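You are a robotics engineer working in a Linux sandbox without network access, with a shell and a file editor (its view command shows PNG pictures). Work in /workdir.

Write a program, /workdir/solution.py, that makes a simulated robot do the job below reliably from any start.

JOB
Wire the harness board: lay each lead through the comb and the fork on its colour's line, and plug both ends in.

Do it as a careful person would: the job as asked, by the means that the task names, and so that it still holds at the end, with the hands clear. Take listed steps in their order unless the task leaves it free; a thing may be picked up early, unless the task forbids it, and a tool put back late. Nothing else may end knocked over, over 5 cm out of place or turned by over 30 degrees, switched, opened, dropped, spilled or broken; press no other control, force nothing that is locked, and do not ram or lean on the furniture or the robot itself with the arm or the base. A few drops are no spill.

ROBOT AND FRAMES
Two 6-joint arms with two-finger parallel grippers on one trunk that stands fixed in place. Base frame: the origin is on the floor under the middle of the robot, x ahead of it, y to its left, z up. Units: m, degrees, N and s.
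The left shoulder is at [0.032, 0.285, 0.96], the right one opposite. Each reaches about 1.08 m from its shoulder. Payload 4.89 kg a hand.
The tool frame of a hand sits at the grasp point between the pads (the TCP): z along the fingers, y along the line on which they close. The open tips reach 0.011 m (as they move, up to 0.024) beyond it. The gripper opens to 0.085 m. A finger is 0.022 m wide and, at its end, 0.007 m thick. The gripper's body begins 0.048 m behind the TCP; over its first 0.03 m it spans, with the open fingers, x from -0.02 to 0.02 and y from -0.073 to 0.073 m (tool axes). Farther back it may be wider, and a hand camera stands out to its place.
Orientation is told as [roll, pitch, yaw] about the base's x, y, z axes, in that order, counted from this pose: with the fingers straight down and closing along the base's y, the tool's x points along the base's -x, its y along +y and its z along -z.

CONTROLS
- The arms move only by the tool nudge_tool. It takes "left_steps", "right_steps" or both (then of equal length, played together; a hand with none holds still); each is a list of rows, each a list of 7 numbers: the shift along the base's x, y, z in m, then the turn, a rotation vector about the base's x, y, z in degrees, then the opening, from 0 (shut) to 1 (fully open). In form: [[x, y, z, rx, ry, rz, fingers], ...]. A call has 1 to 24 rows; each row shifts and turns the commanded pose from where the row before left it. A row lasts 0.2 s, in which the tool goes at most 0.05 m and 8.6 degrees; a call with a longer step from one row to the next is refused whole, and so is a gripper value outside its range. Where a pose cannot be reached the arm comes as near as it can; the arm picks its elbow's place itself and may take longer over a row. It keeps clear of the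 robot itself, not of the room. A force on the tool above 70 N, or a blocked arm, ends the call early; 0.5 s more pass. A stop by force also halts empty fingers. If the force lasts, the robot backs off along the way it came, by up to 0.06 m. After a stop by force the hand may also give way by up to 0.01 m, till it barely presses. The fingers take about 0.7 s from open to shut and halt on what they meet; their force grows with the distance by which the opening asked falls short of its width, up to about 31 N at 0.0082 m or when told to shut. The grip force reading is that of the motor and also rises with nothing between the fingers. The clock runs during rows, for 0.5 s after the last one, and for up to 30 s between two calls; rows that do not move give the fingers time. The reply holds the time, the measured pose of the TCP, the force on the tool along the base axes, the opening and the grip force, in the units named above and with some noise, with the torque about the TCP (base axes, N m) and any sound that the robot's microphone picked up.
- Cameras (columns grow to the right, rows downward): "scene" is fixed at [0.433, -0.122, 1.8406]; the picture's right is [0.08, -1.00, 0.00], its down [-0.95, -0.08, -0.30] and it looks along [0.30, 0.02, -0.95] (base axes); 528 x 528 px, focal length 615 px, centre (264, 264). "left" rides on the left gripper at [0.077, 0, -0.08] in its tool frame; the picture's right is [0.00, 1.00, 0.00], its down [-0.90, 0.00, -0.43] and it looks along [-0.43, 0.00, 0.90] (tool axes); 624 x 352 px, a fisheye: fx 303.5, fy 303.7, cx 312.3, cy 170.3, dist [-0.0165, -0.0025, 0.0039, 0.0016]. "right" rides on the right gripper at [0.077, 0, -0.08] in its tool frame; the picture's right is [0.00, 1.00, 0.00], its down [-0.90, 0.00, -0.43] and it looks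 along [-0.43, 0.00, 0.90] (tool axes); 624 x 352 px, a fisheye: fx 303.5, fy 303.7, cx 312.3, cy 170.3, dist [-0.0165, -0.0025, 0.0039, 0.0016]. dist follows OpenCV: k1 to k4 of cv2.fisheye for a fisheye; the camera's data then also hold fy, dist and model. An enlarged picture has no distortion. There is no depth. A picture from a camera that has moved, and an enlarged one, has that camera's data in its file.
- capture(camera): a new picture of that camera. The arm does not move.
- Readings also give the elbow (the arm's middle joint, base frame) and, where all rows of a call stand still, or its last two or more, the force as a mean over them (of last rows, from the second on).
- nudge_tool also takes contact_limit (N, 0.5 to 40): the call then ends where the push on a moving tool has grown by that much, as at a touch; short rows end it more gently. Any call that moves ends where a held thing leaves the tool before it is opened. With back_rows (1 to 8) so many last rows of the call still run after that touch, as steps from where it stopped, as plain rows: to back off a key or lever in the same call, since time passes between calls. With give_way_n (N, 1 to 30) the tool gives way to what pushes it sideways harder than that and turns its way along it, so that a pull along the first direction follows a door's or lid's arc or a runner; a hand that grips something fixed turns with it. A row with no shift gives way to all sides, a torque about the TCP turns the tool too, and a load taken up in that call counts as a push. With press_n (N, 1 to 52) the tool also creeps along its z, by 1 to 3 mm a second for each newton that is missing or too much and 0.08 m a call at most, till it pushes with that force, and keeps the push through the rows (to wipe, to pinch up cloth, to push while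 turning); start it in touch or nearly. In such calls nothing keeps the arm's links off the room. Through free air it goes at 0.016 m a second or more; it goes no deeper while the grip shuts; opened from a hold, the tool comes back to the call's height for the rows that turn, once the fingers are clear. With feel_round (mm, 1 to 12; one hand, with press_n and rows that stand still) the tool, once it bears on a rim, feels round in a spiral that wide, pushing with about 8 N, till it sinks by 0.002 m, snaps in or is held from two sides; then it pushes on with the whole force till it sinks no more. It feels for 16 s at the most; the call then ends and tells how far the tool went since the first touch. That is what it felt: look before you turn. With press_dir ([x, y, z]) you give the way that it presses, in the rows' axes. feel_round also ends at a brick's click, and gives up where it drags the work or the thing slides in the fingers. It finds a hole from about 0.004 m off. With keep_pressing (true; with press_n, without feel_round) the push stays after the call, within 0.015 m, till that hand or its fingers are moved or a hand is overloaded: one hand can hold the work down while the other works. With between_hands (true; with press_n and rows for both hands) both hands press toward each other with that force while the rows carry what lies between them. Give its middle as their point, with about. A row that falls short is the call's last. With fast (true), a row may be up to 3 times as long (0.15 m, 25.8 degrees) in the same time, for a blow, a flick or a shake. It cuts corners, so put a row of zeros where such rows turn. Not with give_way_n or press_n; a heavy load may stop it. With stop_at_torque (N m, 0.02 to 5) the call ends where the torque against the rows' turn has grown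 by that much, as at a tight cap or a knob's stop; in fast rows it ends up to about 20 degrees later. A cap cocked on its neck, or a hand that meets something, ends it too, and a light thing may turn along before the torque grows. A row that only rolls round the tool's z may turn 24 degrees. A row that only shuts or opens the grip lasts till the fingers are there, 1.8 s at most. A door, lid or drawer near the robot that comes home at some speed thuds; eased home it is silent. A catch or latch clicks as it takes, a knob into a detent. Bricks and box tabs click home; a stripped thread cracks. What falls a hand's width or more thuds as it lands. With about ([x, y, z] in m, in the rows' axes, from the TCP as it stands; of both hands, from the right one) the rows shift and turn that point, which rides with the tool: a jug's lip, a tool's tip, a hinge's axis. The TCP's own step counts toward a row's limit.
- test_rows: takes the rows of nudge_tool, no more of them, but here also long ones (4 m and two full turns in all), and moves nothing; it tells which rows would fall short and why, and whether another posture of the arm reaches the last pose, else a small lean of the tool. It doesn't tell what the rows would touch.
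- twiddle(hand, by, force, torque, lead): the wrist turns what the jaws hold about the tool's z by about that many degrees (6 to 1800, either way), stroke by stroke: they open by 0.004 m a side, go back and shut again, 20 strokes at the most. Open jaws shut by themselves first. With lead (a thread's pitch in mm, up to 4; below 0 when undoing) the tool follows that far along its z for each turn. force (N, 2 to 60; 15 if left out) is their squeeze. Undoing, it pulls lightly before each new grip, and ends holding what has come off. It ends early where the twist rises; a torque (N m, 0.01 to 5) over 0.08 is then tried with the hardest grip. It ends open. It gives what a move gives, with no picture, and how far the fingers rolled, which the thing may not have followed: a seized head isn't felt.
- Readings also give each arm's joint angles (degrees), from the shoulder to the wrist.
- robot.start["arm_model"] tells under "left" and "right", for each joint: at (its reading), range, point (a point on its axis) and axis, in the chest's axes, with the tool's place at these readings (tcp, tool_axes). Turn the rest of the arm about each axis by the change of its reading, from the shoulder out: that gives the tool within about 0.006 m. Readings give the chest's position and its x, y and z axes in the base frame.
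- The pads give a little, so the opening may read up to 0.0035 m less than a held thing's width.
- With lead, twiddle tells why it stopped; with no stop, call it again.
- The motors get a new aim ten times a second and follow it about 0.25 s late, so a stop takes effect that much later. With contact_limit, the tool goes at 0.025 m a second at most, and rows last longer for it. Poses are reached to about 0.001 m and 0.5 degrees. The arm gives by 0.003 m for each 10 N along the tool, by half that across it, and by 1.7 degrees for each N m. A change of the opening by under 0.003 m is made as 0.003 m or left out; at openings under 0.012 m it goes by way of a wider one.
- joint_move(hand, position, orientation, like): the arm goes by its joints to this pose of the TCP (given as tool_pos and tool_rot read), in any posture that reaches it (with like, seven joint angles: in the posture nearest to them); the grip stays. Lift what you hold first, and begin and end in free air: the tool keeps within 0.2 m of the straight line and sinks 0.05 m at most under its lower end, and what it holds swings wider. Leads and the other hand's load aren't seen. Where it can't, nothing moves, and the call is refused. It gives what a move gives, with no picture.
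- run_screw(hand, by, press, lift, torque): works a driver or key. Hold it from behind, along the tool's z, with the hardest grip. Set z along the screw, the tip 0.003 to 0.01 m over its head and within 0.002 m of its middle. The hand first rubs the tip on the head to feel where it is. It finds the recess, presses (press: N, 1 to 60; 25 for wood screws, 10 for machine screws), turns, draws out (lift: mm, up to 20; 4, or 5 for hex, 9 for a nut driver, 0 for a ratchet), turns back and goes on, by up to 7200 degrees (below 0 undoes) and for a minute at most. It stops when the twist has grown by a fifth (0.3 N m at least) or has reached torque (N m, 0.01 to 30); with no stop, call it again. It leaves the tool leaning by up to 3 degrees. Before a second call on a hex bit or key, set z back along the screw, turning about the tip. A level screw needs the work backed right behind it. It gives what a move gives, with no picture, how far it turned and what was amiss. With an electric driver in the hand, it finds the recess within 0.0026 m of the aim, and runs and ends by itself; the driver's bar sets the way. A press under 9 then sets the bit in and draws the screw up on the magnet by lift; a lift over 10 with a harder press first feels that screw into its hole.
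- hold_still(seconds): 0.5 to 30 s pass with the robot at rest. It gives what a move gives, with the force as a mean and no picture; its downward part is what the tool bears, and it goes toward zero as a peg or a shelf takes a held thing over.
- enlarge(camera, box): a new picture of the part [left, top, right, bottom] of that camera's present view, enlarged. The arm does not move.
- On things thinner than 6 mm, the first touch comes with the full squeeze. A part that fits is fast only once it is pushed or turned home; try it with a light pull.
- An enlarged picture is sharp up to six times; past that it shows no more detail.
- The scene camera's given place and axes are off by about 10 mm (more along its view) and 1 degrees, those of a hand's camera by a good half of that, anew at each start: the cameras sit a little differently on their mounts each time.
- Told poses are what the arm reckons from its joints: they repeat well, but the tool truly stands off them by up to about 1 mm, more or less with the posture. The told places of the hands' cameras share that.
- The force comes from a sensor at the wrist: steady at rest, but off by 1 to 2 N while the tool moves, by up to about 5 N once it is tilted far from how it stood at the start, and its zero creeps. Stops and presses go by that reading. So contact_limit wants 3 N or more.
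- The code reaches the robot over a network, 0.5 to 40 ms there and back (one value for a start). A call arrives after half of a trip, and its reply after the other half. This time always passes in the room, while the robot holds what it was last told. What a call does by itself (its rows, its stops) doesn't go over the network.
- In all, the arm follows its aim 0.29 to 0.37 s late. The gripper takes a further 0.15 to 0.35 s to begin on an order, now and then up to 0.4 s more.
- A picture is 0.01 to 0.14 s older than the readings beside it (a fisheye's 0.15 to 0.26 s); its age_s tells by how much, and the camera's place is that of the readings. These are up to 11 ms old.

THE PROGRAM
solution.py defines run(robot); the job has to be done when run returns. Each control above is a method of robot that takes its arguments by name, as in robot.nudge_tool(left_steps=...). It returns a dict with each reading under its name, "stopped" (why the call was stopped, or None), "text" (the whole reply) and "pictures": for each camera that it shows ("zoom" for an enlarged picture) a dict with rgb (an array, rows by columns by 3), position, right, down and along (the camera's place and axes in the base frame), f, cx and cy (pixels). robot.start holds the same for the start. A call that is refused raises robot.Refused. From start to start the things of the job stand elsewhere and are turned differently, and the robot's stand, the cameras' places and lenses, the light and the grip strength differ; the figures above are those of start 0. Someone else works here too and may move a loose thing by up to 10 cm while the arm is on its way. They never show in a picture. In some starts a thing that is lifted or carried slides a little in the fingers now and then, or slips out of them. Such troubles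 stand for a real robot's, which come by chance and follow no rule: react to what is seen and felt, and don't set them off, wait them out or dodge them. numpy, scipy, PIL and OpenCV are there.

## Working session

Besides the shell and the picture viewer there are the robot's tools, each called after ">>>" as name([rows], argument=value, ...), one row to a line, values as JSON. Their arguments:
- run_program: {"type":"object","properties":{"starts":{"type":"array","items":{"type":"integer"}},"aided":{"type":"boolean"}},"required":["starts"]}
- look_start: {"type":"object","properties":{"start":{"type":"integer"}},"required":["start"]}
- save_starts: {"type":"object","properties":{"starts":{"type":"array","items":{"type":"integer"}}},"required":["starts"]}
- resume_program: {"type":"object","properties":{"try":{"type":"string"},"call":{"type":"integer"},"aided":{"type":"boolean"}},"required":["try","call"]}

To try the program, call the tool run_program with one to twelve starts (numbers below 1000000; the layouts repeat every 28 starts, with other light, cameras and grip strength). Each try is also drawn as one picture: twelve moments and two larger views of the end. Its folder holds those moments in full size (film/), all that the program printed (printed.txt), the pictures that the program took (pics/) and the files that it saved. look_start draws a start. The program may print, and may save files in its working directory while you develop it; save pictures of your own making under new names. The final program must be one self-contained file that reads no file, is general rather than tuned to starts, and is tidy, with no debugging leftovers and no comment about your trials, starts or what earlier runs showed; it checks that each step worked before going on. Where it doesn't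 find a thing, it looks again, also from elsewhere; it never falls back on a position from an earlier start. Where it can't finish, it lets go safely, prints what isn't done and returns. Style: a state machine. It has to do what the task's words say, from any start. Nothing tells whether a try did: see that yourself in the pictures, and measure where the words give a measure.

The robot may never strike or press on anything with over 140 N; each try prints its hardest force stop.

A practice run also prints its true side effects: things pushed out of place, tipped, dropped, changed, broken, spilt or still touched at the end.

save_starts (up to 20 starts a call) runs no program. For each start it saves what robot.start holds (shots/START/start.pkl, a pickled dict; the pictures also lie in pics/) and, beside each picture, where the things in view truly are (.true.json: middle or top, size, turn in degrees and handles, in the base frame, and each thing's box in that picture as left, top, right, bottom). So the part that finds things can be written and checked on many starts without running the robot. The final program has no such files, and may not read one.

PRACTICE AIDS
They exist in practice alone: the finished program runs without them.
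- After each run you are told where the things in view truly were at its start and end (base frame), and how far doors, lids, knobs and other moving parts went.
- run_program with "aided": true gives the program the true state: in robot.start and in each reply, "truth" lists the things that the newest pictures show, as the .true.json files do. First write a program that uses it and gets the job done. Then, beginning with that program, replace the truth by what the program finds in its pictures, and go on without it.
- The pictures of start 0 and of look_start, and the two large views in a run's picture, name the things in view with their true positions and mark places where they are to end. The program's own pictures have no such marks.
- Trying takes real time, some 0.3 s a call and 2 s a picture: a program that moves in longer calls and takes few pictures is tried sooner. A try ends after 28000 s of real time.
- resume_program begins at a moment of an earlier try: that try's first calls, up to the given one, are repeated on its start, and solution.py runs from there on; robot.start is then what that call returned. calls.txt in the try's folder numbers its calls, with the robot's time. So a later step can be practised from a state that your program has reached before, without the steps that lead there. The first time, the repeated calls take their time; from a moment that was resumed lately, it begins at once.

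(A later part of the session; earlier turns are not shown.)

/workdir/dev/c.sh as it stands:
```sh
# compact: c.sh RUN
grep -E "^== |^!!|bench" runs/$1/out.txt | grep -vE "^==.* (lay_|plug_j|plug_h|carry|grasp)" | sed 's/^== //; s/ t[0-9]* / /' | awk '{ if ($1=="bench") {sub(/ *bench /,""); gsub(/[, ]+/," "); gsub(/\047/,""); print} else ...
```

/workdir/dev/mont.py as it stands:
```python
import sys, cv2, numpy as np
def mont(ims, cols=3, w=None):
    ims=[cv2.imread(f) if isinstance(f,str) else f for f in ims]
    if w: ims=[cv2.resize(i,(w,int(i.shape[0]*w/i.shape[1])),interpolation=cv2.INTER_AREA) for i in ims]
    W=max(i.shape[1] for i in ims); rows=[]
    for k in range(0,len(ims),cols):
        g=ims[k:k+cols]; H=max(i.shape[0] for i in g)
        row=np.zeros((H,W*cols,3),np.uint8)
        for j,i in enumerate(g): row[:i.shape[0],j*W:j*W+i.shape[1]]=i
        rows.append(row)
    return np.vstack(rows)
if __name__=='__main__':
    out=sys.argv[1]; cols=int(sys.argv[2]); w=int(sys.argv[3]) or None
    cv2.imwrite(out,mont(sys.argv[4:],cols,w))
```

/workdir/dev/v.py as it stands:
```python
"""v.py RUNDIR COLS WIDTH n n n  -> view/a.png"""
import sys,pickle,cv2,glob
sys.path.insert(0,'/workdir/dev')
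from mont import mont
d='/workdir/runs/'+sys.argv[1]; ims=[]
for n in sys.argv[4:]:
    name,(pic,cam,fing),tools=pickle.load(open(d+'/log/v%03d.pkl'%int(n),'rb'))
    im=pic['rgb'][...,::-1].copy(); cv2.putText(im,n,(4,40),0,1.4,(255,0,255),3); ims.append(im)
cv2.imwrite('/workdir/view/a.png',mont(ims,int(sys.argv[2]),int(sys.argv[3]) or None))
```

>>> run_program(starts=[227,283,31,311,313,339,304,306,307,308,309,310])

```text
start 227: the program ran to its end; ended at 767 s after 482 calls; force stops 0; side effects: none; picture: runs/060_start227/film.png
truly, at the start (base frame, m): sensor lead middle [1.022, 0.003, 0.745]; lead plug middle [1.082, 0.236, 0.747], turned -10.0 degrees; lead plug middle [0.979, -0.231, 0.747], turned -176.0 degrees; sensor lead middle [1.013, -0.065, 0.743]; lead plug middle [1.008, 0.214, 0.747], turned -7.0 degrees; lead plug middle [1.016, -0.342, 0.747], turned 162.0 degrees; sensor lead middle [0.963, -0.082, 0.743]; lead plug middle [0.953, 0.2, 0.747], turned 2.0 degrees; lead plug middle [0.973, -0.364, 0.747], turned -178.0 degrees; sensor lead middle [0.719, -0.122, 0.743]; lead plug middle [0.724, 0.123, 0.747], turned -1.0 degrees; lead plug middle [0.713, -0.366, 0.747], turned 179.0 degrees
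truly, at the end (base frame, m): sensor lead middle [0.891, -0.034, 0.762]; lead plug middle [0.888, 0.192, 0.772], turned -1.0 degrees; lead plug middle [0.896, -0.227, 0.772], turned 180.0 degrees; sensor lead middle [0.841, -0.077, 0.759]; lead plug middle [0.851, -0.302, 0.772], turned -180.0 degrees; lead plug middle [0.848, 0.192, 0.772], turned -1.0 degrees; sensor lead middle [0.818, -0.075, 0.758]; lead plug middle [0.808, 0.192, 0.772], turned 0.0 degrees; lead plug middle [0.805, -0.302, 0.772], turned 180.0 degrees; sensor lead middle [0.765, -0.034, 0.758]; lead plug middle [0.768, 0.192, 0.772], turned 0.0 degrees; lead plug middle [0.76, -0.227, 0.772], turned -180.0 degrees
red: the cord has not come out of the chart's foot
All four leads are wired.

start 283: the program ran to its end; ended at 963 s after 596 calls; force stops 0; side effects: none; picture: runs/060_start283/film.png
truly, at the start (base frame, m): sensor lead middle [1.022, 0.003, 0.745]; lead plug middle [1.082, 0.236, 0.747], turned -10.0 degrees; lead plug middle [0.979, -0.231, 0.747], turned -176.0 degrees; sensor lead middle [1.013, -0.065, 0.743]; lead plug middle [1.008, 0.214, 0.747], turned -7.0 degrees; lead plug middle [1.016, -0.342, 0.747], turned 162.0 degrees; sensor lead middle [0.963, -0.082, 0.743]; lead plug middle [0.953, 0.2, 0.747], turned 2.0 degrees; lead plug middle [0.973, -0.364, 0.747], turned -178.0 degrees; sensor lead middle [0.719, -0.122, 0.743]; lead plug middle [0.724, 0.123, 0.747], turned -1.0 degrees; lead plug middle [0.713, -0.366, 0.747], turned 179.0 degrees
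truly, at the end (base frame, m): sensor lead middle [0.888, -0.036, 0.763]; lead plug middle [0.886, 0.191, 0.772], turned -6.0 degrees; lead plug middle [0.896, -0.227, 0.771], turned 179.0 degrees; sensor lead middle [0.843, -0.077, 0.758]; lead plug middle [0.851, -0.302, 0.771], turned -179.0 degrees; lead plug middle [0.848, 0.192, 0.772], turned -1.0 degrees; sensor lead middle [0.818, -0.075, 0.758]; lead plug middle [0.808, 0.192, 0.771], turned 0.0 degrees; lead plug middle [0.805, -0.302, 0.771], turned 179.0 degrees; sensor lead middle [0.765, -0.034, 0.758]; lead plug middle [0.768, 0.192, 0.771], turned 1.0 degrees; lead plug middle [0.76, -0.227, 0.771], turned -180.0 degrees
red: the cord has not come out of the chart's foot
red: a plug has slipped out of the fingers
red: the cord has come out of a slot
All four leads are wired.

start 31: the program ran to its end; ended at 776 s after 483 calls; force stops 0; side effects: none; picture: runs/060_start31/film.png
truly, at the start (base frame, m): sensor lead middle [1.022, 0.003, 0.745]; lead plug middle [1.082, 0.236, 0.747], turned -10.0 degrees; lead plug middle [0.979, -0.231, 0.747], turned -176.0 degrees; sensor lead middle [1.013, -0.065, 0.743]; lead plug middle [1.008, 0.214, 0.747], turned -7.0 degrees; lead plug middle [1.016, -0.342, 0.747], turned 162.0 degrees; sensor lead middle [0.963, -0.082, 0.743]; lead plug middle [0.953, 0.2, 0.747], turned 2.0 degrees; lead plug middle [0.973, -0.364, 0.747], turned -178.0 degrees; sensor lead middle [0.719, -0.122, 0.743]; lead plug middle [0.724, 0.123, 0.747], turned -1.0 degrees; lead plug middle [0.713, -0.366, 0.747], turned 179.0 degrees
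truly, at the end (base frame, m): sensor lead middle [0.891, -0.033, 0.764]; lead plug middle [0.888, 0.191, 0.771], turned -1.0 degrees; lead plug middle [0.896, -0.227, 0.771], turned 180.0 degrees; sensor lead middle [0.842, -0.077, 0.758]; lead plug middle [0.851, -0.302, 0.771], turned -180.0 degrees; lead plug middle [0.848, 0.192, 0.771], turned -1.0 degrees; sensor lead middle [0.818, -0.075, 0.758]; lead plug middle [0.808, 0.191, 0.771], turned 1.0 degrees; lead plug middle [0.805, -0.302, 0.771], turned 179.0 degrees; sensor lead middle [0.766, -0.033, 0.758]; lead plug middle [0.768, 0.192, 0.771], turned 0.0 degrees; lead plug middle [0.76, -0.227, 0.771], turned 180.0 degrees
red: the cord has not come out of the chart's foot
All four leads are wired.
The wiring chart is not back in its place.

start 311: the program ran to its end; ended at 872 s after 562 calls; force stops 0; side effects: none; picture: runs/060_start311/film.png
truly, at the start (base frame, m): sensor lead middle [1.022, 0.003, 0.745]; lead plug middle [1.082, 0.236, 0.747], turned -10.0 degrees; lead plug middle [0.979, -0.231, 0.747], turned -176.0 degrees; sensor lead middle [1.013, -0.065, 0.743]; lead plug middle [1.008, 0.214, 0.747], turned -7.0 degrees; lead plug middle [1.016, -0.342, 0.747], turned 162.0 degrees; sensor lead middle [0.963, -0.082, 0.743]; lead plug middle [0.953, 0.2, 0.747], turned 2.0 degrees; lead plug middle [0.973, -0.364, 0.747], turned -178.0 degrees; sensor lead middle [0.719, -0.122, 0.743]; lead plug middle [0.724, 0.123, 0.747], turned -1.0 degrees; lead plug middle [0.713, -0.366, 0.747], turned 179.0 degrees
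truly, at the end (base frame, m): sensor lead middle [0.891, -0.035, 0.763]; lead plug middle [0.888, 0.192, 0.772], turned -1.0 degrees; lead plug middle [0.896, -0.227, 0.772], turned 180.0 degrees; sensor lead middle [0.841, -0.077, 0.759]; lead plug middle [0.851, -0.302, 0.772], turned -180.0 degrees; lead plug middle [0.848, 0.192, 0.772], turned 0.0 degrees; sensor lead middle [0.818, -0.075, 0.758]; lead plug middle [0.808, 0.192, 0.772], turned 0.0 degrees; lead plug middle [0.805, -0.302, 0.772], turned 180.0 degrees; sensor lead middle [0.766, -0.033, 0.758]; lead plug middle [0.768, 0.192, 0.772], turned 0.0 degrees; lead plug middle [0.76, -0.227, 0.772], turned -180.0 degrees
green: a plug has slipped out of the fingers
red: the cord has not come out of the chart's foot
red: the cord has not come out of the chart's foot
All four leads are wired.

start 313: the program ran to its end; ended at 524 s after 348 calls; force stops 0; side effects: none; picture: runs/060_start313/film.png
truly, at the start (base frame, m): sensor lead middle [0.943, -0.073, 0.743]; lead plug middle [0.942, 0.171, 0.747], turned 0.0 degrees; lead plug middle [0.944, -0.318, 0.747], turned -180.0 degrees; sensor lead middle [1.002, -0.056, 0.745]; lead plug middle [0.98, 0.225, 0.747], turned 5.0 degrees; lead plug middle [1.028, -0.335, 0.748], turned 178.0 degrees; sensor lead middle [0.898, 0.051, 0.743]; lead plug middle [0.878, 0.333, 0.747], turned 4.0 degrees; lead plug middle [0.918, -0.23, 0.747], turned -176.0 degrees; sensor lead middle [0.652, 0.053, 0.743]; lead plug middle [0.653, 0.298, 0.747], turned 0.0 degrees; lead plug middle [0.651, -0.191, 0.747], turned 180.0 degrees
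truly, at the end (base frame, m): sensor lead middle [0.829, -0.029, 0.759]; lead plug middle [0.838, 0.192, 0.772], turned 0.0 degrees; lead plug middle [0.846, -0.227, 0.772], turned 180.0 degrees; sensor lead middle [0.803, -0.074, 0.76]; lead plug middle [0.798, 0.192, 0.772], turned 0.0 degrees; lead plug middle [0.801, -0.302, 0.772], turned 180.0 degrees; sensor lead middle [0.766, -0.074, 0.758]; lead plug middle [0.758, 0.192, 0.772], turned 0.0 degrees; lead plug middle [0.755, -0.302, 0.772], turned 180.0 degrees; sensor lead middle [0.716, -0.033, 0.758]; lead plug middle [0.718, 0.192, 0.772], turned 1.0 degrees; lead plug middle [0.71, -0.227, 0.772], turned 180.0 degrees
All four leads are wired.

start 339: the program ran to its end; ended at 790 s after 492 calls; force stops 0; side effects: none; picture: runs/060_start339/film.png
truly, at the start (base frame, m): sensor lead middle [1.022, 0.004, 0.745]; lead plug middle [1.082, 0.237, 0.747], turned -10.0 degrees; lead plug middle [0.979, -0.231, 0.747], turned -176.0 degrees; sensor lead middle [1.013, -0.065, 0.743]; lead plug middle [1.008, 0.214, 0.747], turned -7.0 degrees; lead plug middle [1.016, -0.342, 0.747], turned 162.0 degrees; sensor lead middle [0.963, -0.082, 0.743]; lead plug middle [0.953, 0.2, 0.747], turned 2.0 degrees; lead plug middle [0.973, -0.363, 0.747], turned -178.0 degrees; sensor lead middle [0.719, -0.122, 0.743]; lead plug middle [0.724, 0.123, 0.747], turned -1.0 degrees; lead plug middle [0.713, -0.366, 0.747], turned 179.0 degrees
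truly, at the end (base frame, m): sensor lead middle [0.892, -0.035, 0.764]; lead plug middle [0.888, 0.192, 0.772], turned -1.0 degrees; lead plug middle [0.896, -0.227, 0.772], turned 180.0 degrees; sensor lead middle [0.847, -0.078, 0.759]; lead plug middle [0.851, -0.302, 0.772], turned -179.0 degrees; lead plug middle [0.848, 0.192, 0.772], turned 0.0 degrees; sensor lead middle [0.817, -0.074, 0.758]; lead plug middle [0.808, 0.192, 0.772], turned 0.0 degrees; lead plug middle [0.805, -0.302, 0.771], turned 180.0 degrees; sensor lead middle [0.767, -0.032, 0.758]; lead plug middle [0.768, 0.192, 0.772], turned 0.0 degrees; lead plug middle [0.76, -0.227, 0.772], turned -180.0 degrees
red: the cord has not come out of the chart's foot
All four leads are wired.

start 304: the program ran to its end; ended at 685 s after 462 calls; force stops 0; side effects: none; picture: runs/060_start304/film.png
truly, at the start (base frame, m): sensor lead middle [0.993, -0.05, 0.743]; lead plug middle [0.993, 0.194, 0.747], turned 0.0 degrees; lead plug middle [0.993, -0.295, 0.747], turned 180.0 degrees; sensor lead middle [1.06, -0.083, 0.743]; lead plug middle [1.075, 0.199, 0.747], turned -3.0 degrees; lead plug middle [1.044, -0.364, 0.747], turned 177.0 degrees; sensor lead middle [0.958, -0.124, 0.743]; lead plug middle [0.955, 0.158, 0.747], turned 0.0 degrees; lead plug middle [0.96, -0.406, 0.747], turned -180.0 degrees; sensor lead middle [0.705, -0.049, 0.743]; lead plug middle [0.707, 0.195, 0.747], turned -1.0 degrees; lead plug middle [0.702, -0.294, 0.747], turned 179.0 degrees
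truly, at the end (base frame, m): sensor lead middle [0.888, -0.03, 0.758]; lead plug middle [0.896, -0.227, 0.771], turned 180.0 degrees; lead plug middle [0.888, 0.192, 0.772], turned -1.0 degrees; sensor lead middle [0.853, -0.076, 0.758]; lead plug middle [0.848, 0.192, 0.771], turned 0.0 degrees; lead plug middle [0.851, -0.302, 0.771], turned -180.0 degrees; sensor lead middle [0.818, -0.075, 0.758]; lead plug middle [0.808, 0.192, 0.771], turned 0.0 degrees; lead plug middle [0.805, -0.302, 0.771], turned 179.0 degrees; sensor lead middle [0.765, -0.034, 0.758]; lead plug middle [0.768, 0.192, 0.772], turned 0.0 degrees; lead plug middle [0.76, -0.227, 0.771], turned -180.0 degrees
red: a plug lies where it cannot be taken
All four leads are wired.

start 306: the program ran to its end; ended at 568 s after 405 calls; force stops 0; side effects: none; picture: runs/060_start306/film.png
truly, at the start (base frame, m): sensor lead middle [0.98, 0.158, 0.744]; lead plug middle [1.033, 0.396, 0.747], turned -10.0 degrees; lead plug middle [0.931, -0.081, 0.747], turned 169.0 degrees; sensor lead middle [1.026, 0.149, 0.743]; lead plug middle [0.962, 0.421, 0.747], turned 6.0 degrees; lead plug middle [1.081, -0.127, 0.747], turned -168.0 degrees; sensor lead middle [0.911, 0.054, 0.743]; lead plug middle [0.915, 0.336, 0.747], turned -1.0 degrees; lead plug middle [0.905, -0.228, 0.747], turned 179.0 degrees; sensor lead middle [0.652, 0.009, 0.743]; lead plug middle [0.637, 0.253, 0.747], turned 3.0 degrees; lead plug middle [0.665, -0.235, 0.747], turned -177.0 degrees
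truly, at the end (base frame, m): sensor lead middle [0.829, 0.121, 0.759]; lead plug middle [0.838, 0.342, 0.772], turned 0.0 degrees; lead plug middle [0.846, -0.077, 0.772], turned 179.0 degrees; sensor lead middle [0.802, 0.074, 0.76]; lead plug middle [0.798, 0.342, 0.772], turned 0.0 degrees; lead plug middle [0.801, -0.152, 0.772], turned -180.0 degrees; sensor lead middle [0.769, 0.074, 0.761]; lead plug middle [0.758, 0.342, 0.772], turned 1.0 degrees; lead plug middle [0.755, -0.152, 0.772], turned 180.0 degrees; sensor lead middle [0.715, 0.117, 0.758]; lead plug middle [0.718, 0.342, 0.772], turned 0.0 degrees; lead plug middle [0.71, -0.077, 0.772], turned -180.0 degrees
yellow: the plug has slid too far in the fingers
while freeing the right hand: stopped in row 6 (right hand): the force on the tool changed by as much as was asked; the commanded pose now lies on the row's line, as far along as the tool got
All four leads are wired.

start 307: the program ran to its end; ended at 665 s after 451 calls; force stops 0; side effects: none; picture: runs/060_start307/film.png
truly, at the start (base frame, m): sensor lead middle [0.943, 0.0, 0.743]; lead plug middle [0.943, 0.244, 0.747], turned 0.0 degrees; lead plug middle [0.943, -0.245, 0.747], turned 180.0 degrees; sensor lead middle [0.997, 0.067, 0.743]; lead plug middle [0.991, 0.349, 0.747], turned 1.0 degrees; lead plug middle [1.002, -0.215, 0.747], turned -179.0 degrees; sensor lead middle [0.908, -0.061, 0.743]; lead plug middle [0.886, 0.22, 0.747], turned 4.0 degrees; lead plug middle [0.928, -0.342, 0.747], turned -176.0 degrees; sensor lead middle [0.653, 0.095, 0.743]; lead plug middle [0.674, 0.338, 0.747], turned -5.0 degrees; lead plug middle [0.632, -0.149, 0.747], turned 175.0 degrees
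truly, at the end (base frame, m): sensor lead middle [0.829, 0.021, 0.759]; lead plug middle [0.838, 0.242, 0.772], turned -1.0 degrees; lead plug middle [0.846, -0.177, 0.772], turned 179.0 degrees; sensor lead middle [0.806, -0.019, 0.76]; lead plug middle [0.801, -0.252, 0.772], turned -180.0 degrees; lead plug middle [0.798, 0.242, 0.772], turned 0.0 degrees; sensor lead middle [0.764, -0.021, 0.758]; lead plug middle [0.758, 0.241, 0.772], turned 0.0 degrees; lead plug middle [0.755, -0.252, 0.772], turned 179.0 degrees; sensor lead middle [0.716, 0.017, 0.758]; lead plug middle [0.718, 0.242, 0.772], turned 0.0 degrees; lead plug middle [0.71, -0.177, 0.772], turned -180.0 degrees
blue: the fingers have missed a plug
blue: a plug does not stay where it is put
All four leads are wired.

start 308: the program ran to its end; ended at 700 s after 462 calls; force stops 0; side effects: none; picture: runs/060_start308/film.png
truly, at the start (base frame, m): sensor lead middle [0.958, -0.18, 0.744]; lead plug middle [0.927, 0.054, 0.748], turned 20.0 degrees; lead plug middle [0.937, -0.42, 0.747], turned 179.0 degrees; sensor lead middle [1.015, 0.033, 0.743]; lead plug middle [1.041, 0.313, 0.747], turned -5.0 degrees; lead plug middle [0.988, -0.248, 0.747], turned 175.0 degrees; sensor lead middle [0.947, -0.013, 0.743]; lead plug middle [0.99, 0.263, 0.747], turned -8.0 degrees; lead plug middle [0.899, -0.289, 0.747], turned 174.0 degrees; sensor lead middle [0.637, -0.141, 0.743]; lead plug middle [0.644, 0.103, 0.747], turned -2.0 degrees; lead plug middle [0.63, -0.385, 0.747], turned 178.0 degrees
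truly, at the end (base frame, m): sensor lead middle [0.826, -0.027, 0.76]; lead plug middle [0.838, 0.192, 0.772], turned 0.0 degrees; lead plug middle [0.846, -0.227, 0.772], turned 179.0 degrees; sensor lead middle [0.794, -0.077, 0.763]; lead plug middle [0.801, -0.302, 0.772], turned 179.0 degrees; lead plug middle [0.798, 0.192, 0.772], turned 0.0 degrees; sensor lead middle [0.765, -0.073, 0.758]; lead plug middle [0.758, 0.192, 0.772], turned 0.0 degrees; lead plug middle [0.755, -0.302, 0.772], turned 180.0 degrees; sensor lead middle [0.715, -0.034, 0.758]; lead plug middle [0.718, 0.192, 0.772], turned 1.0 degrees; lead plug middle [0.71, -0.227, 0.772], turned -180.0 degrees
blue: the fingers have missed a plug
blue: a plug does not stay where it is put
All four leads are wired.

start 309: the program ran to its end; ended at 353 s after 260 calls; force stops 0; side effects: none; picture: runs/060_start309/film.png
truly, at the start (base frame, m): sensor lead middle [0.941, -0.028, 0.744]; lead plug middle [0.95, 0.216, 0.747], turned 0.0 degrees; lead plug middle [0.944, -0.271, 0.747], turned -171.0 degrees; sensor lead middle [0.947, 0.042, 0.743]; lead plug middle [0.905, 0.321, 0.747], turned 8.0 degrees; lead plug middle [0.984, -0.237, 0.747], turned -175.0 degrees; sensor lead middle [0.917, -0.155, 0.743]; lead plug middle [0.918, 0.127, 0.747], turned 0.0 degrees; lead plug middle [0.915, -0.437, 0.747], turned 180.0 degrees; sensor lead middle [0.643, -0.072, 0.743]; lead plug middle [0.638, 0.172, 0.747], turned 1.0 degrees; lead plug middle [0.648, -0.317, 0.747], turned -179.0 degrees
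truly, at the end (base frame, m): sensor lead middle [0.829, -0.029, 0.759]; lead plug middle [0.838, 0.192, 0.772], turned 0.0 degrees; lead plug middle [0.846, -0.227, 0.772], turned 180.0 degrees; sensor lead middle [0.801, -0.075, 0.759]; lead plug middle [0.798, 0.192, 0.772], turned 0.0 degrees; lead plug middle [0.801, -0.302, 0.772], turned 180.0 degrees; sensor lead middle [0.767, -0.075, 0.758]; lead plug middle [0.758, 0.192, 0.772], turned 0.0 degrees; lead plug middle [0.755, -0.302, 0.772], turned 180.0 degrees; sensor lead middle [0.715, -0.033, 0.758]; lead plug middle [0.718, 0.192, 0.772], turned 0.0 degrees; lead plug middle [0.71, -0.227, 0.772], turned -180.0 degrees
All four leads are wired.

start 310: the program ran to its end; ended at 462 s after 320 calls; force stops 0; side effects: none; picture: runs/060_start310/film.png
truly, at the start (base frame, m): sensor lead middle [0.943, -0.05, 0.743]; lead plug middle [0.943, 0.194, 0.747], turned 0.0 degrees; lead plug middle [0.943, -0.295, 0.747], turned 180.0 degrees; sensor lead middle [1.0, 0.061, 0.743]; lead plug middle [1.02, 0.342, 0.747], turned -4.0 degrees; lead plug middle [0.98, -0.22, 0.747], turned 176.0 degrees; sensor lead middle [0.919, 0.011, 0.744]; lead plug middle [0.976, 0.284, 0.747], turned -3.0 degrees; lead plug middle [0.886, -0.263, 0.747], turned -179.0 degrees; sensor lead middle [0.671, -0.118, 0.743]; lead plug middle [0.669, 0.127, 0.747], turned 0.0 degrees; lead plug middle [0.672, -0.362, 0.747], turned -180.0 degrees
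truly, at the end (base frame, m): sensor lead middle [0.836, -0.032, 0.759]; lead plug middle [0.838, 0.192, 0.772], turned 0.0 degrees; lead plug middle [0.846, -0.227, 0.772], turned 180.0 degrees; sensor lead middle [0.798, -0.079, 0.759]; lead plug middle [0.798, 0.192, 0.771], turned 0.0 degrees; lead plug middle [0.8, -0.302, 0.772], turned -178.0 degrees; sensor lead middle [0.767, -0.075, 0.757]; lead plug middle [0.758, 0.192, 0.771], turned 0.0 degrees; lead plug middle [0.755, -0.302, 0.771], turned 180.0 degrees; sensor lead middle [0.716, -0.033, 0.758]; lead plug middle [0.718, 0.192, 0.771], turned 0.0 degrees; lead plug middle [0.71, -0.227, 0.771], turned 180.0 degrees
All four leads are wired.
```

```bash
cd /workdir; for d in runs/060_start*; do echo "== $d"; grep -E "nose_gap|UNEXPECTED|INJECT|pulled|pop" $d/out.txt | cut -c1-150 | tr '\n' ';' | sed 's/ *nose_gap//g'; echo; done
```

```text
== runs/060_start227
 n476 yellow junction 0.0; n477 yellow holder -0.0; n476 red junction -0.1; n477 red holder 0.1; n476 blue junction 0.2; n477 blue holder 0.0; n476 green junction -0.1; n477 green holder 0.1;
== runs/060_start283
     n547   | pop; n590 blue junction 1.3; n591 blue holder 0.1; n590 red junction 1.9; n591 red holder 0.1; n590 yellow junction 1.3; n591 yellow holder 0.2; n590 green junction 1.2; n591 green holder 0.2;
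== runs/060_start304
 n161 red junction None; n170 red junction None;!! INJECT half pull ('left', <<run_path>.Line object at 0x7feec1ba1550>, 4);     n329   | pop;   pulled 9;     n344   | pop; n456 blue junction 0.2; n457 blue holder -0.3; n456 red junction 0.0; n457 red holder -0.2; n456 yellow junction 0.2; n457 yellow holder -0.3; n456 green junction -0.0; n457 green holder -0.2;
== runs/060_start306
!! INJECT half pull ('right', <<run_path>.Line object at 0x7f2a27793250>, 4);   pulled 8; n319 yellow holder 6.6;     n323   | pop; n399 blue junction 0.6; n400 blue holder -0.3; n399 red junction 0.4; n400 red holder 0.2; n399 yellow junction 0.7; n400 yellow holder -0.0; n399 green junction 0.6; n400 green holder 0.2;
== runs/060_start307
!! INJECT half pull ('left', <<run_path>.Line object at 0x7f0dbc202fd0>, 6);     n279   | pop;   pulled 9;     n294   | pop; n445 yellow junction 0.1; n446 yellow holder -0.9; n445 red junction -0.1; n446 red holder -0.7; n445 blue junction -0.1; n446 blue holder -1.0; n445 green junction -0.3; n446 green holder -0.7;
== runs/060_start308
!! INJECT half pull ('right', <<run_path>.Line object at 0x7f5a7d5defd0>, 6);     n296   | pop;   pulled 7; n309 blue holder 9.5; n326 blue holder None;     n370   | pop; n450 yellow junction 0.0; n451 yellow holder -0.7; n450 red junction -0.1; n451 red holder -0.5; n450 blue junction 0.0; n451 blue holder -0.8; n450 green junction 0.1; n451 green holder -0.6;
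== runs/060_start309
 n254 yellow junction 0.3; n255 yellow holder -0.4; n254 red junction 0.2; n255 red holder -0.4; n254 blue junction 0.3; n255 blue holder -0.7; n254 green junction 0.0; n255 green holder -0.3;
== runs/060_start31
 n473 blue junction -0.1; n474 blue holder -0.2; n473 red junction -0.1; n474 red holder -0.2; n473 yellow junction -0.1; n474 yellow holder -0.0; n473 green junction -0.1; n474 green holder -0.0;
== runs/060_start310
 n314 yellow junction 1.2; n315 yellow holder 0.0; n314 red junction 0.8; n315 red holder -0.1; n314 blue junction 0.9; n315 blue holder -0.5; n314 green junction 1.0; n315 green holder 0.1;
== runs/060_start311
 n556 yellow junction -0.0; n557 yellow holder -0.6; n556 red junction -0.2; n557 red holder -0.5; n556 blue junction -0.1; n557 blue holder -0.8; n556 green junction -0.2; n557 green holder -0.5;
== runs/060_start313
 n342 yellow junction 0.5; n343 yellow holder -0.5; n342 red junction 0.5; n343 red holder -0.2; n342 blue junction 0.5; n343 blue holder -0.7; n342 green junction 0.3; n343 green holder -0.3;
== runs/060_start339
 n486 yellow junction 0.1; n487 yellow holder 0.3; n486 red junction -0.1; n487 red holder 0.4; n486 blue junction -0.0; n487 blue holder -0.1; n486 green junction -0.1; n487 green holder 0.4;
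```

```bash
cd /workdir; bash dev/c.sh 060_start283 130 | tail -150
```

```text
n0 find_board | n2 calibrate | n14 survey | {red: ([[254 287 81] [151 -181 -84]] 0.0) blue: ([[180 264 84] [188 -291 -108]] 1.0) y
n24 look green| n27 relocate green| n34 look green| n79 survey green| {red: ([[254 287 81] [151 -181 -84]] 0.0) blue: ([[180 264 8
n89 look yellow| n92 relocate yellow| n99 look yellow| n102 survey yellow| {red: ([[254 287 81] [151 -181 -84]] 0.6) blue: ([[180 
n112 look yellow| n154 survey yellow| {red: ([[254 287 81] [151 -181 -84]] 0.0) blue: ([[180 264 84] [188 -291 -108]] 1.0)} chart 
n164 look blue| n166 fetch blue| n184 survey blue| {red: ([[254 287 81] [142 -165 -78]] 0.6) blue: ([[-128 104 93] [-31 -439 -78]]
n194 look blue| n238 survey blue| {red: ([[254 287 81] [142 -165 -78]] 0.0)} chart [227.5 11.5 0.4] [red]
n248 look red| n250 unsnag red| n257 survey red| {red: ([[129 291 99] [140 -182 -78]] 0.0)} chart [187. 18. 15.8] [red]
n267 look red| n269 unsnag red| n269 slide_chart red| n275 survey red| {red: ([[121 154 96] [139 -310 -69]] 0.0)} chart [ 209. -11
n285 look red| n287 unsnag red| n287 draw_out red| !! red: the cord has not come out of the chart's foot| n302 recover red| n302 s
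n312 look red| n314 unsnag red| n314 draw_out red| n352 survey red| {red: ([[128 -45 -84]] 0.0)} chart [ 184. -109.5 19.3] []
{red: ([[131 434 87] [129 -45 -84]] 0.0)} chart [ 184.5 -108. 18.9] []
n375 slide_chart | n381 survey | {red: ([[128 -45 -84]] 0.0)} chart [232. -47. 4.9] []
{red: ([[132 434 87] [128 -46 -84]] 0.0)} chart [232.5 -47.5 4.8] []
n404 slide_chart | n409 survey | {red: ([[128 -45 -84]] 0.0)} chart [223.5 14. -0.1] []
{red: ([[132 434 87] [129 -46 -84]] 0.0)} chart [222. 13.5 0. ] []
n432 look red| n435 relocate red| !! red: a plug has slipped out of the fingers| n439 recover red| n445 survey red| {red: ([[108 -
{red: ([[131 429 87] [108 -48 -90]] 0.0)} chart [222. 13.5 0. ] []
n468 look red| n471 relocate red| n478 look red| n480 survey red| {red: ([[129 401 81] [84 -75 -87]] 0.0)} chart [223. 14.5 -0.3] 
n490 look red| !! red: the cord has come out of a slot| n543 unplug red| n578 survey red| {} chart [223. 14.5 -0.3] []
n588 inspect | !! All four leads are wired.| 
```

```bash
cd /workdir; python3 dev/v.py 060_start283 2 800 590 591 2>&1 | tail -3; ls runs/060_start283/film | head -20; grep -n "n5[0-9][0-9]" runs/060_start283/out.txt | cut -c1-190 | tail -90
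```

```text
00_0s.png
01_40s.png
02_66s.png
03_108s.png
04_169s.png
05_212s.png
06_314s.png
07_392s.png
08_544s.png
09_755s.png
10_839s.png
11_963s.png
552:     cord_offset n555 ch0 y75 -1.4
553:== n555 t906 lay_fork red
554:       mv n556 l [ 29.7  63.3 148.7] err [ 0.   0.1 -0.3] F [-0.  -0.4  0.1] gap 0.0 r [ 106.5 -196.   147.4] err [ 0.   0.7 -0.2] F [-1.2 -0.8 -1.7] gap 18.0
555:     cord_offset n557 ch0 y-45 -6.2
556:       mv n558 l [ 29.7  63.3 148.8] err [ 0.   0.1 -0.2] F [-0.2 -0.7 -0.2] gap 0.0 r [ 127.  -190.5  145.9] err [-1.  -0.8  0. ] F [-0.3 -0.6 -0.7] gap 18.0
557:     cord_offset n559 ch0 y-45 3.6
558:       mv n560 l [ 29.5  63.3 149. ] err [-0.2  0.1 -0. ] F [-0.3 -0.7 -0.4] gap 0.0 r [ 132.3 -200.9   54.6] err [ 0.7 -0.  -0.7] F [-0.1 -0.9 -0. ] gap 18.0
559:     cord_offset n561 ch0 y-45 -1.5
560:== n561 t912 lay_slack red
561:       mv n562 l [ 55.9  15.3 105.1] err [ 0.6 -0.   0.7] F [-0.1  0.3  0.1] gap 0.0
562:     n563  stopped in row 18 (left hand): the force on the tool changed by as much as was asked; the  | None
563:       mv n563 l [ 56. -13.  28.] err [0.7 0.8 3.4] F [-0.4  0.5  0.7] gap 0.0
564:       mv n565 r [  67.6 -149.1   38.1] err [-0.5 -0.6  0.3] F [ 1.  -0.4 -0.3] gap 18.0
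565:== n565 t927 plug_holder red
566:     best_plug_fit n566 [  0.1   4.7 -18.    0.5  -0.2   0.2] share 0.92
567:       mv n567 r [  68.7 -158.6   38.1] err [0.6 0.6 0.4] F [ 0.6  0.1 -0.9] gap 18.0
568:     n568  stopped in row 14 (right hand): the force on the tool changed by as much as was asked; the | snap
569:       mv n568 r [  68.  -173.1   38.1] err [-0.1 13.1  0.4] F [ 0.6  1.6 -1.3] gap 18.0
570:       mv n569 r [  68.3 -172.4   37.4] err [ 0.2 -2.3 -0.3] F [-1.  -2.3  1.2] gap 18.0
571:       mv n570 r [  68.3 -172.2   37.3] err [ 0.2 -3.6 -0.4] F [-0.  -5.6  0.6] gap 18.0
572:       mv n571 r [  68.3 -172.3   37.4] err [ 0.2 -0.4 -0.3] F [ 0.7 -0.   0.4] gap 18.0
573:       mv n572 r [  68.3 -172.3   37.4] err [0. 0. 0.] F [ 0.9 -0.  -0. ] gap 26.8
574:       mv n573 r [  68.6 -172.3   85.1] err [ 0.3 -0.2  0.1] F [ 0.3 -0.5 -0. ] gap 26.8
575:       mv n574 l [56.1 -4.4 84.7] err [ 0.4 -0.5 -0.3] F [-0.3  0.5 -0.1] gap 0.0
576:       mv n575 l [ 89.5 147.7 148.7] err [ 0.  -0.2 -0.3] F [-0.8 -1.3 -0.2] gap 0.0
577:       mv n577 l [ -0.9 148.2 148.6] err [-0.4  0.3 -0.4] F [-0.2 -1.4  0.1] gap 0.0
578:     cord_offset n576 ch0 y75 -1.1
579:     cord_offset n578 ch0 y75 2.2
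580:     cord_offset n576 ch0 y75 2.5
581:     cord_offset n578 ch0 y75 -1.2
582:     cord_offset n576 ch0 y-45 -1.2
583:     cord_offset n578 ch0 y-45 -0.8
584:     cord_offset n576 ch0 y-45 -0.7
585:     cord_offset n578 ch0 y-45 -0.8
586:== n578 t945 survey red
587:       mv n579 l [-446.2  550.7  298. ] err [0.6 0.7 0.1] F [ 0.6  0.4 -0.2] gap 40.0 r [-448.5 -449.8  297.2] err [-0.6  0.2 -0.7] F [ 0.6  0.2 -0.3] gap 40.0
589:== n588 t949 inspect 
590:       mv n589 l [  0.3 188.3 147.5] err [ 0.3 -0.3  0.9] F [ 0.1  0.2 -0.2] gap 85.3 r [  -0.4 -197.9  146.3] err [-0.4  0.6 -0.3] F [ 0.7 -0.5 -0.5] gap 84.8
591:     best_plug_fit n590 [ 20.1 239.7  20.1  -0.    1.5  -0.4] share 1.00
592:     nose_gap n590 blue junction 1.3
593:     best_plug_fit n591 [  22.4 -251.2   20.    -0.4   -2.1 -179.7] share 0.57
594:     nose_gap n591 blue holder 0.1
595:     best_plug_fit n590 [ 58.2 239.2  20.1  -1.    0.9  -6. ] share 1.00
596:     nose_gap n590 red junction 1.9
597:     best_plug_fit n591 [  67.6 -176.8   20.     0.3    2.5  179.4] share 0.70
598:     nose_gap n591 red holder 0.1
599:     best_plug_fit n590 [-19.7 239.7  20.    0.5  -0.6   0.4] share 1.00
600:     nose_gap n590 yellow junction 1.3
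601:     best_plug_fit n591 [ -22.6 -251.1   20.    -0.5    2.4  179.4] share 0.56
602:     nose_gap n591 yellow holder 0.2
603:     best_plug_fit n590 [-59.4 239.8  19.9   0.6  -0.7   0.9] share 0.99
604:     nose_gap n590 green junction 1.2
605:     best_plug_fit n591 [ -67.6 -176.7   20.    -0.7   -3.7 -179.8] share 0.70
606:     nose_gap n591 green holder 0.2
607:       mv n592 l [ 45.4 148.4 149.6] err [0.4 0.5 0.6] F [-1.  -0.9 -0. ] gap 85.3
608:       mv n594 l [-45.1 147.7 149.1] err [-0.1 -0.2  0.1] F [-0.1 -1.2  0.1] gap 85.3
609:     cord_offset n593 ch1 y75 3.3
610:     cord_offset n595 ch1 y75 3.7
611:     cord_offset n593 ch1 y75 3.5
612:     cord_offset n595 ch1 y75 3.5
613:     cord_offset n593 ch1 y-110 2.9
614:     cord_offset n595 ch1 y-110 2.3
615:     cord_offset n593 ch1 y-110 2.2
616:     cord_offset n595 ch1 y-110 2.3
617:     cord_offset n593 ch0 y75 1.3
618:     cord_offset n595 ch0 y75 5.5
619:     cord_offset n593 ch0 y75 2.9
620:     cord_offset n595 ch0 y75 4.4
621:     cord_offset n593 ch0 y-45 -0.7
622:     cord_offset n595 ch0 y-45 -0.7
623:     cord_offset n593 ch0 y-45 -0.7
624:     cord_offset n595 ch0 y-45 -0.7
625:     cord_offset n593 ch2 y75 -3.7
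626:     cord_offset n595 ch2 y75 -3.1
627:     cord_offset n593 ch2 y75 -3.3
628:     cord_offset n595 ch2 y75 -3.3
629:     cord_offset n593 ch2 y-110 2.5
630:     cord_offset n595 ch2 y-110 2.3
631:     cord_offset n593 ch2 y-110 2.0
632:     cord_offset n595 ch2 y-110 1.7
633:     cord_offset n593 ch3 y75 -5.2
634:     cord_offset n595 ch3 y75 -2.8
635:     cord_offset n593 ch3 y75 -0.3
636:     cord_offset n595 ch3 y75 -2.8
637:     cord_offset n593 ch3 y-45 -1.7
638:     cord_offset n595 ch3 y-45 -2.0
639:     cord_offset n593 ch3 y-45 -1.9
640:     cord_offset n595 ch3 y-45 -1.3
641:       mv n596 l [-446.9  549.6  296.6] err [-0.1 -0.4 -1.3] F [0.7 0.7 0.1] gap 40.0 r [-448.6 -449.6  297.7] err [-0.7  0.4 -0.2] F [ 0.7 -0.5 -0.9] gap 40.4
643:end n596 t962 cpu 44
```

View /workdir/view/a.png

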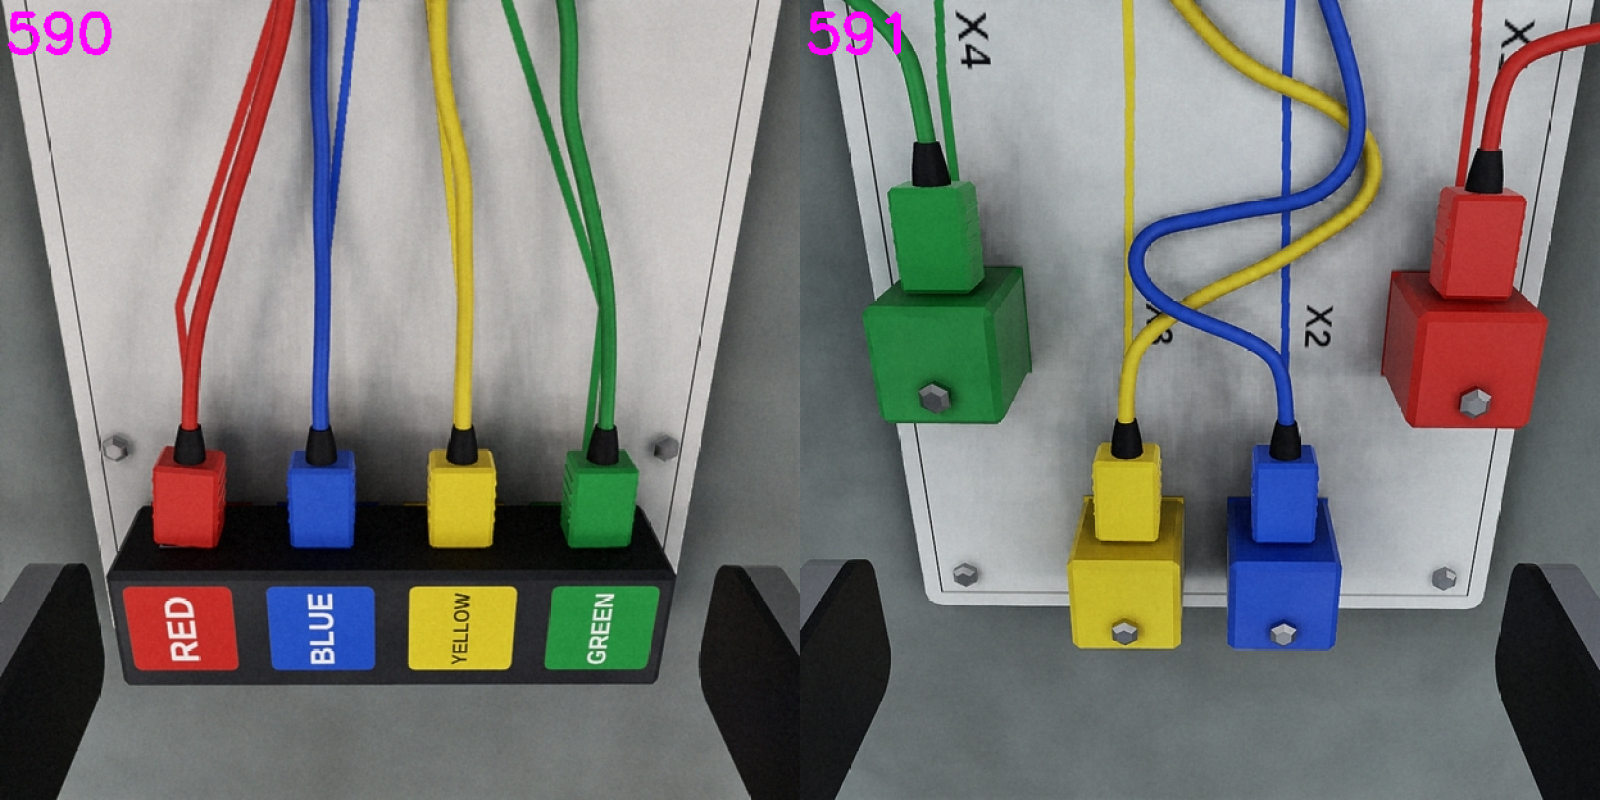

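```bash
cd /workdir; python3 dev/v.py 060_start283 2 800 593 595 >/dev/null; cp view/a.png view/b.png; python3 dev/v.py 060_start283 2 800 590 591 >/dev/null; sed -n 470,552p runs/060_start283/out.txt | cut -c1-190
```

```text
     best_plug_fit n502 [ -1.    4.  -18.3  -0.    0.    0.2] share 1.00
       mv n503 l [ 60.6 222.5  38.8] err [-0.5 -0.4  0.2] F [-0.2  0.  -0.2] gap 18.0 r [ -26.8 -171.5  264.5] err [ 0.4 -0.5 -1.2] F [ 0.4 -0.4 -0.8] gap 18.0
     n504  stopped in row 14 (left hand): the force on the tool changed by as much as was asked; the  | snap
       mv n504 l [ 60.9 237.   38.8] err [ -0.2 -12.9   0.2] F [ 0.3 -2.6 -0.7] gap 18.0 r [ -26.9 -146.3  266. ] err [ 0.3 -2.3  0.3] F [ 0.1 -0.6 -1. ] gap 18.0
       mv n505 l [ 61.1 236.2  38. ] err [ 0.   2.2 -0.6] F [-1.7  5.   0.3] gap 18.0 r [ -27.2 -160.   266.2] err [ 0.  -0.1  0.5] F [ 0.1  0.3 -1. ] gap 18.0
       mv n506 l [ 61.  236.2  38.1] err [-0.1  0.4 -0.5] F [-0.5  1.   0.8] gap 18.0 r [ -27.7 -158.4  265.8] err [-0.5 -0.3  0.1] F [ 0.6  0.9 -1.7] gap 18.0
       mv n507 l [ 61.1 236.2  38.1] err [ 0.1 -0.  -0. ] F [0.1 0.5 0. ] gap 26.8
       mv n508 l [ 60.8 236.2  85.1] err [-0.3  0.3  0.1] F [ 0.7  0.6 -0.2] gap 26.8
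== n508 t839 lay_comb red
     best_plug_fit n509 [  0.2   4.2 -18.    0.1  -0.1   0. ] share 1.00
       mv n510 l [ 44.1 145.8 149.8] err [ 0.2 -0.1  0.8] F [-0.4 -1.2 -0.9] gap 26.8 r [ -28.5 -167.9  246.4] err [0.2 0.2 0.9] F [-0.2  0.  -0.6] gap 18.0
     cord_offset n511 ch0 y75 18.2
       mv n512 l [ 44.3 146.  148.7] err [ 0.4  0.1 -0.3] F [-0.7 -0.7 -0.7] gap 26.8 r [ -72.8 -157.   241.7] err [0.5 0.2 0.4] F [ 0.8  0.7 -1.1] gap 18.0
     cord_offset n513 ch0 y75 3.4
       mv n514 l [ 44.2 145.1 148.8] err [ 0.3 -0.8 -0.2] F [-0.1 -1.2  0.2] gap 26.8 r [ -97.2 -191.8   85.7] err [ 0.3  0.4 -0.6] F [ 0.2  0.2 -0.5] gap 18.0
     cord_offset n515 ch0 y75 5.6
== n515 t846 lay_fork red
       mv n516 l [ 29.2  63.4 148.6] err [-0.6  0.2 -0.4] F [-0.5 -0.9 -0.2] gap 26.8 r [ 104.9 -193.4  164.3] err [-0.5 -0.6 -0.3] F [-0.3 -0.5  0.3] gap 18.0
     cord_offset n517 ch0 y-45 23.2
       mv n518 l [ 29.9  63.2 149.2] err [ 0.2 -0.   0.2] F [-0.3 -0.8 -0.3] gap 26.8 r [  66.1 -200.7  166.8] err [-0.2 -0.   0.1] F [ 0.4 -0.3 -1.4] gap 18.0
     cord_offset n519 ch0 y-45 4.4
       mv n520 l [ 30.   63.3 149.2] err [0.3 0.1 0.2] F [-0.9 -1.1 -0.1] gap 26.8 r [  64.9 -216.1   70.8] err [0.4 0.3 0.4] F [ 0.2 -0.3  0.2] gap 18.0
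     cord_offset n521 ch0 y-45 2.1
== n521 t853 lay_slack red
       mv n522 l [ 54.   15.3 105. ] err [-1.3 -0.   0.6] F [ 0.1 -0.   0.2] gap 0.0
     n523  stopped in row 18 (left hand): the force on the tool changed by as much as was asked; the  | None
       mv n523 l [ 56.1 -13.1  24.9] err [0.8 0.7 0.3] F [-0.2  0.1  0.4] gap 0.0
       mv n525 r [  68.5 -148.9   38.2] err [ 0.3 -0.2  0.2] F [ 0.9 -0.7 -0. ] gap 18.0
== n525 t867 plug_holder red
     best_plug_fit n526 [  0.    3.6 -17.9   0.3  -0.1   0.1] share 0.92
       mv n527 r [  67.9 -160.1   38.1] err [-0.3  0.1  0.3] F [ 0.4  0.7 -0.6] gap 18.0
     n528   | snap
       mv n528 r [  67.7 -174.1   38.3] err [-0.5 13.1  0.5] F [ 5.3 27.3 -0.7] gap 18.0
       mv n529 r [  68.  -173.3   37.8] err [-0.2 -2.2  0. ] F [ 0.3 -5.9 -0.4] gap 18.0
       mv n530 r [  68.  -173.3   37.9] err [-0.2 -0.4  0.1] F [-0.1 -2.2 -0.3] gap 18.0
       mv n531 r [  68.3 -172.4   37.8] err [ 0.3  0.9 -0.1] F [ 1.1 -0.5 -0.8] gap 26.8
       mv n532 r [  67.6 -172.5   84.5] err [-0.7 -0.1 -0.5] F [ 0.7 -0.5 -0.9] gap 26.8
       mv n533 l [56.2 -4.8 84.5] err [ 0.3 -0.1 -0.5] F [-0.3  0.9  0.1] gap 0.0
       mv n534 l [ 89.9 147.4 150. ] err [ 0.4 -0.5  1. ] F [ 0.1 -0.9 -0. ] gap 0.0
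       mv n536 l [ -0.8 147.7 148.8] err [-0.3 -0.2 -0.2] F [-0.  -1.3  0.7] gap 0.0
     cord_offset n535 ch0 y75 None
     cord_offset n537 ch0 y75 None
     cord_offset n535 ch0 y-45 2.2
     cord_offset n537 ch0 y-45 2.4
     cord_offset n535 ch0 y-45 2.3
     cord_offset n537 ch0 y-45 -0.8
       mv n538 l [ 44.6 148.7 148.7] err [ 0.1  0.8 -0.3] F [-0.8 -0.8 -0.1] gap 0.0
     cord_offset n535 ch0 y75 None
     cord_offset n539 ch0 y75 None
     cord_offset n537 ch0 y75 None
     cord_offset n539 ch0 y75 None
       mv n540 l [134.6 147.2 149.2] err [ 0.1 -0.7  0.2] F [-0.5 -0.8  0.2] gap 0.0
     cord_offset n535 ch0 y75 None
     cord_offset n541 ch0 y75 None
     cord_offset n537 ch0 y75 None
     cord_offset n541 ch0 y75 None
     cord_offset n539 ch0 y75 None
     cord_offset n541 ch0 y75 None
       mv n542 l [-45.3 148.  149.6] err [0.2 0.1 0.6] F [-0.3 -1.2  0.1] gap 0.0
     cord_offset n535 ch0 y75 None
     cord_offset n543 ch0 y75 None
     cord_offset n537 ch0 y75 None
     cord_offset n543 ch0 y75 None
     cord_offset n539 ch0 y75 None
     cord_offset n543 ch0 y75 None
     cord_offset n541 ch0 y75 None
     cord_offset n543 ch0 y75 None
!! red: the cord has come out of a slot
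== n543 t889 unplug red
       mv n544 r [  68.5 -172.7   53.9] err [0.5 0.2 0.1] F [ 0.5 -0.1 -0.3] gap 30.8
       mv n545 r [  67.8 -172.2   37.6] err [-0.2  0.7 -0.2] F [ 0.5 -0.3  0.2] gap 30.8
       mv n546 r [  67.9 -172.2   37.7] err [ 0.1 -0.   0.1] F [ 0.7 -0.3  0.5] gap 18.0
     n547   | pop
       mv n547 r [  67.8 -150.3   38.1] err [-0.2 -1.4  0.3] F [ 0.2 -0.3 -0.2] gap 18.0
== n547 t897 lay_comb red
     best_plug_fit n548 [  0.1   4.5 -17.8   0.6  -0.2   0.1] share 0.91
       mv n549 r [  67.5 -144.9   63.2] err [-0.3  0.4  0.1] F [ 0.8 -0.1 -0.9] gap 18.0
       mv n550 l [ 43.7 146.6 149.5] err [-0.2  0.7  0.5] F [-0.7 -0.9 -0.2] gap 0.0 r [ -31.2 -179.3  218.6] err [ 0.1 -0.2 -0.8] F [ 0.2  0.8 -0.9] gap 18.0
     cord_offset n551 ch0 y75 11.8
       mv n552 l [ 43.4 145.3 149.3] err [-0.5 -0.6  0.3] F [-1.1 -1.  -0.1] gap 0.0 r [ -67.5 -170.3  216.5] err [ 0.1 -0.2 -0.1] F [ 0.3  0.8 -1. ] gap 18.0
     cord_offset n553 ch0 y75 0.8
       mv n554 l [ 44.3 145.9 148.6] err [ 0.4 -0.  -0.4] F [-0.4 -1.5 -0. ] gap 0.0 r [ -80.8 -200.4   64. ] err [-0.5 -0.2  1. ] F [ 0.3  0.4 -0.4] gap 18.0
     cord_offset n555 ch0 y75 -1.4
```

```bash
cd /workdir; python3 dev/v.py 060_start283 4 450 502 511 513 515 517 521 535 537 551 555 576 593 >/dev/null
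```

```text
(no output)
```

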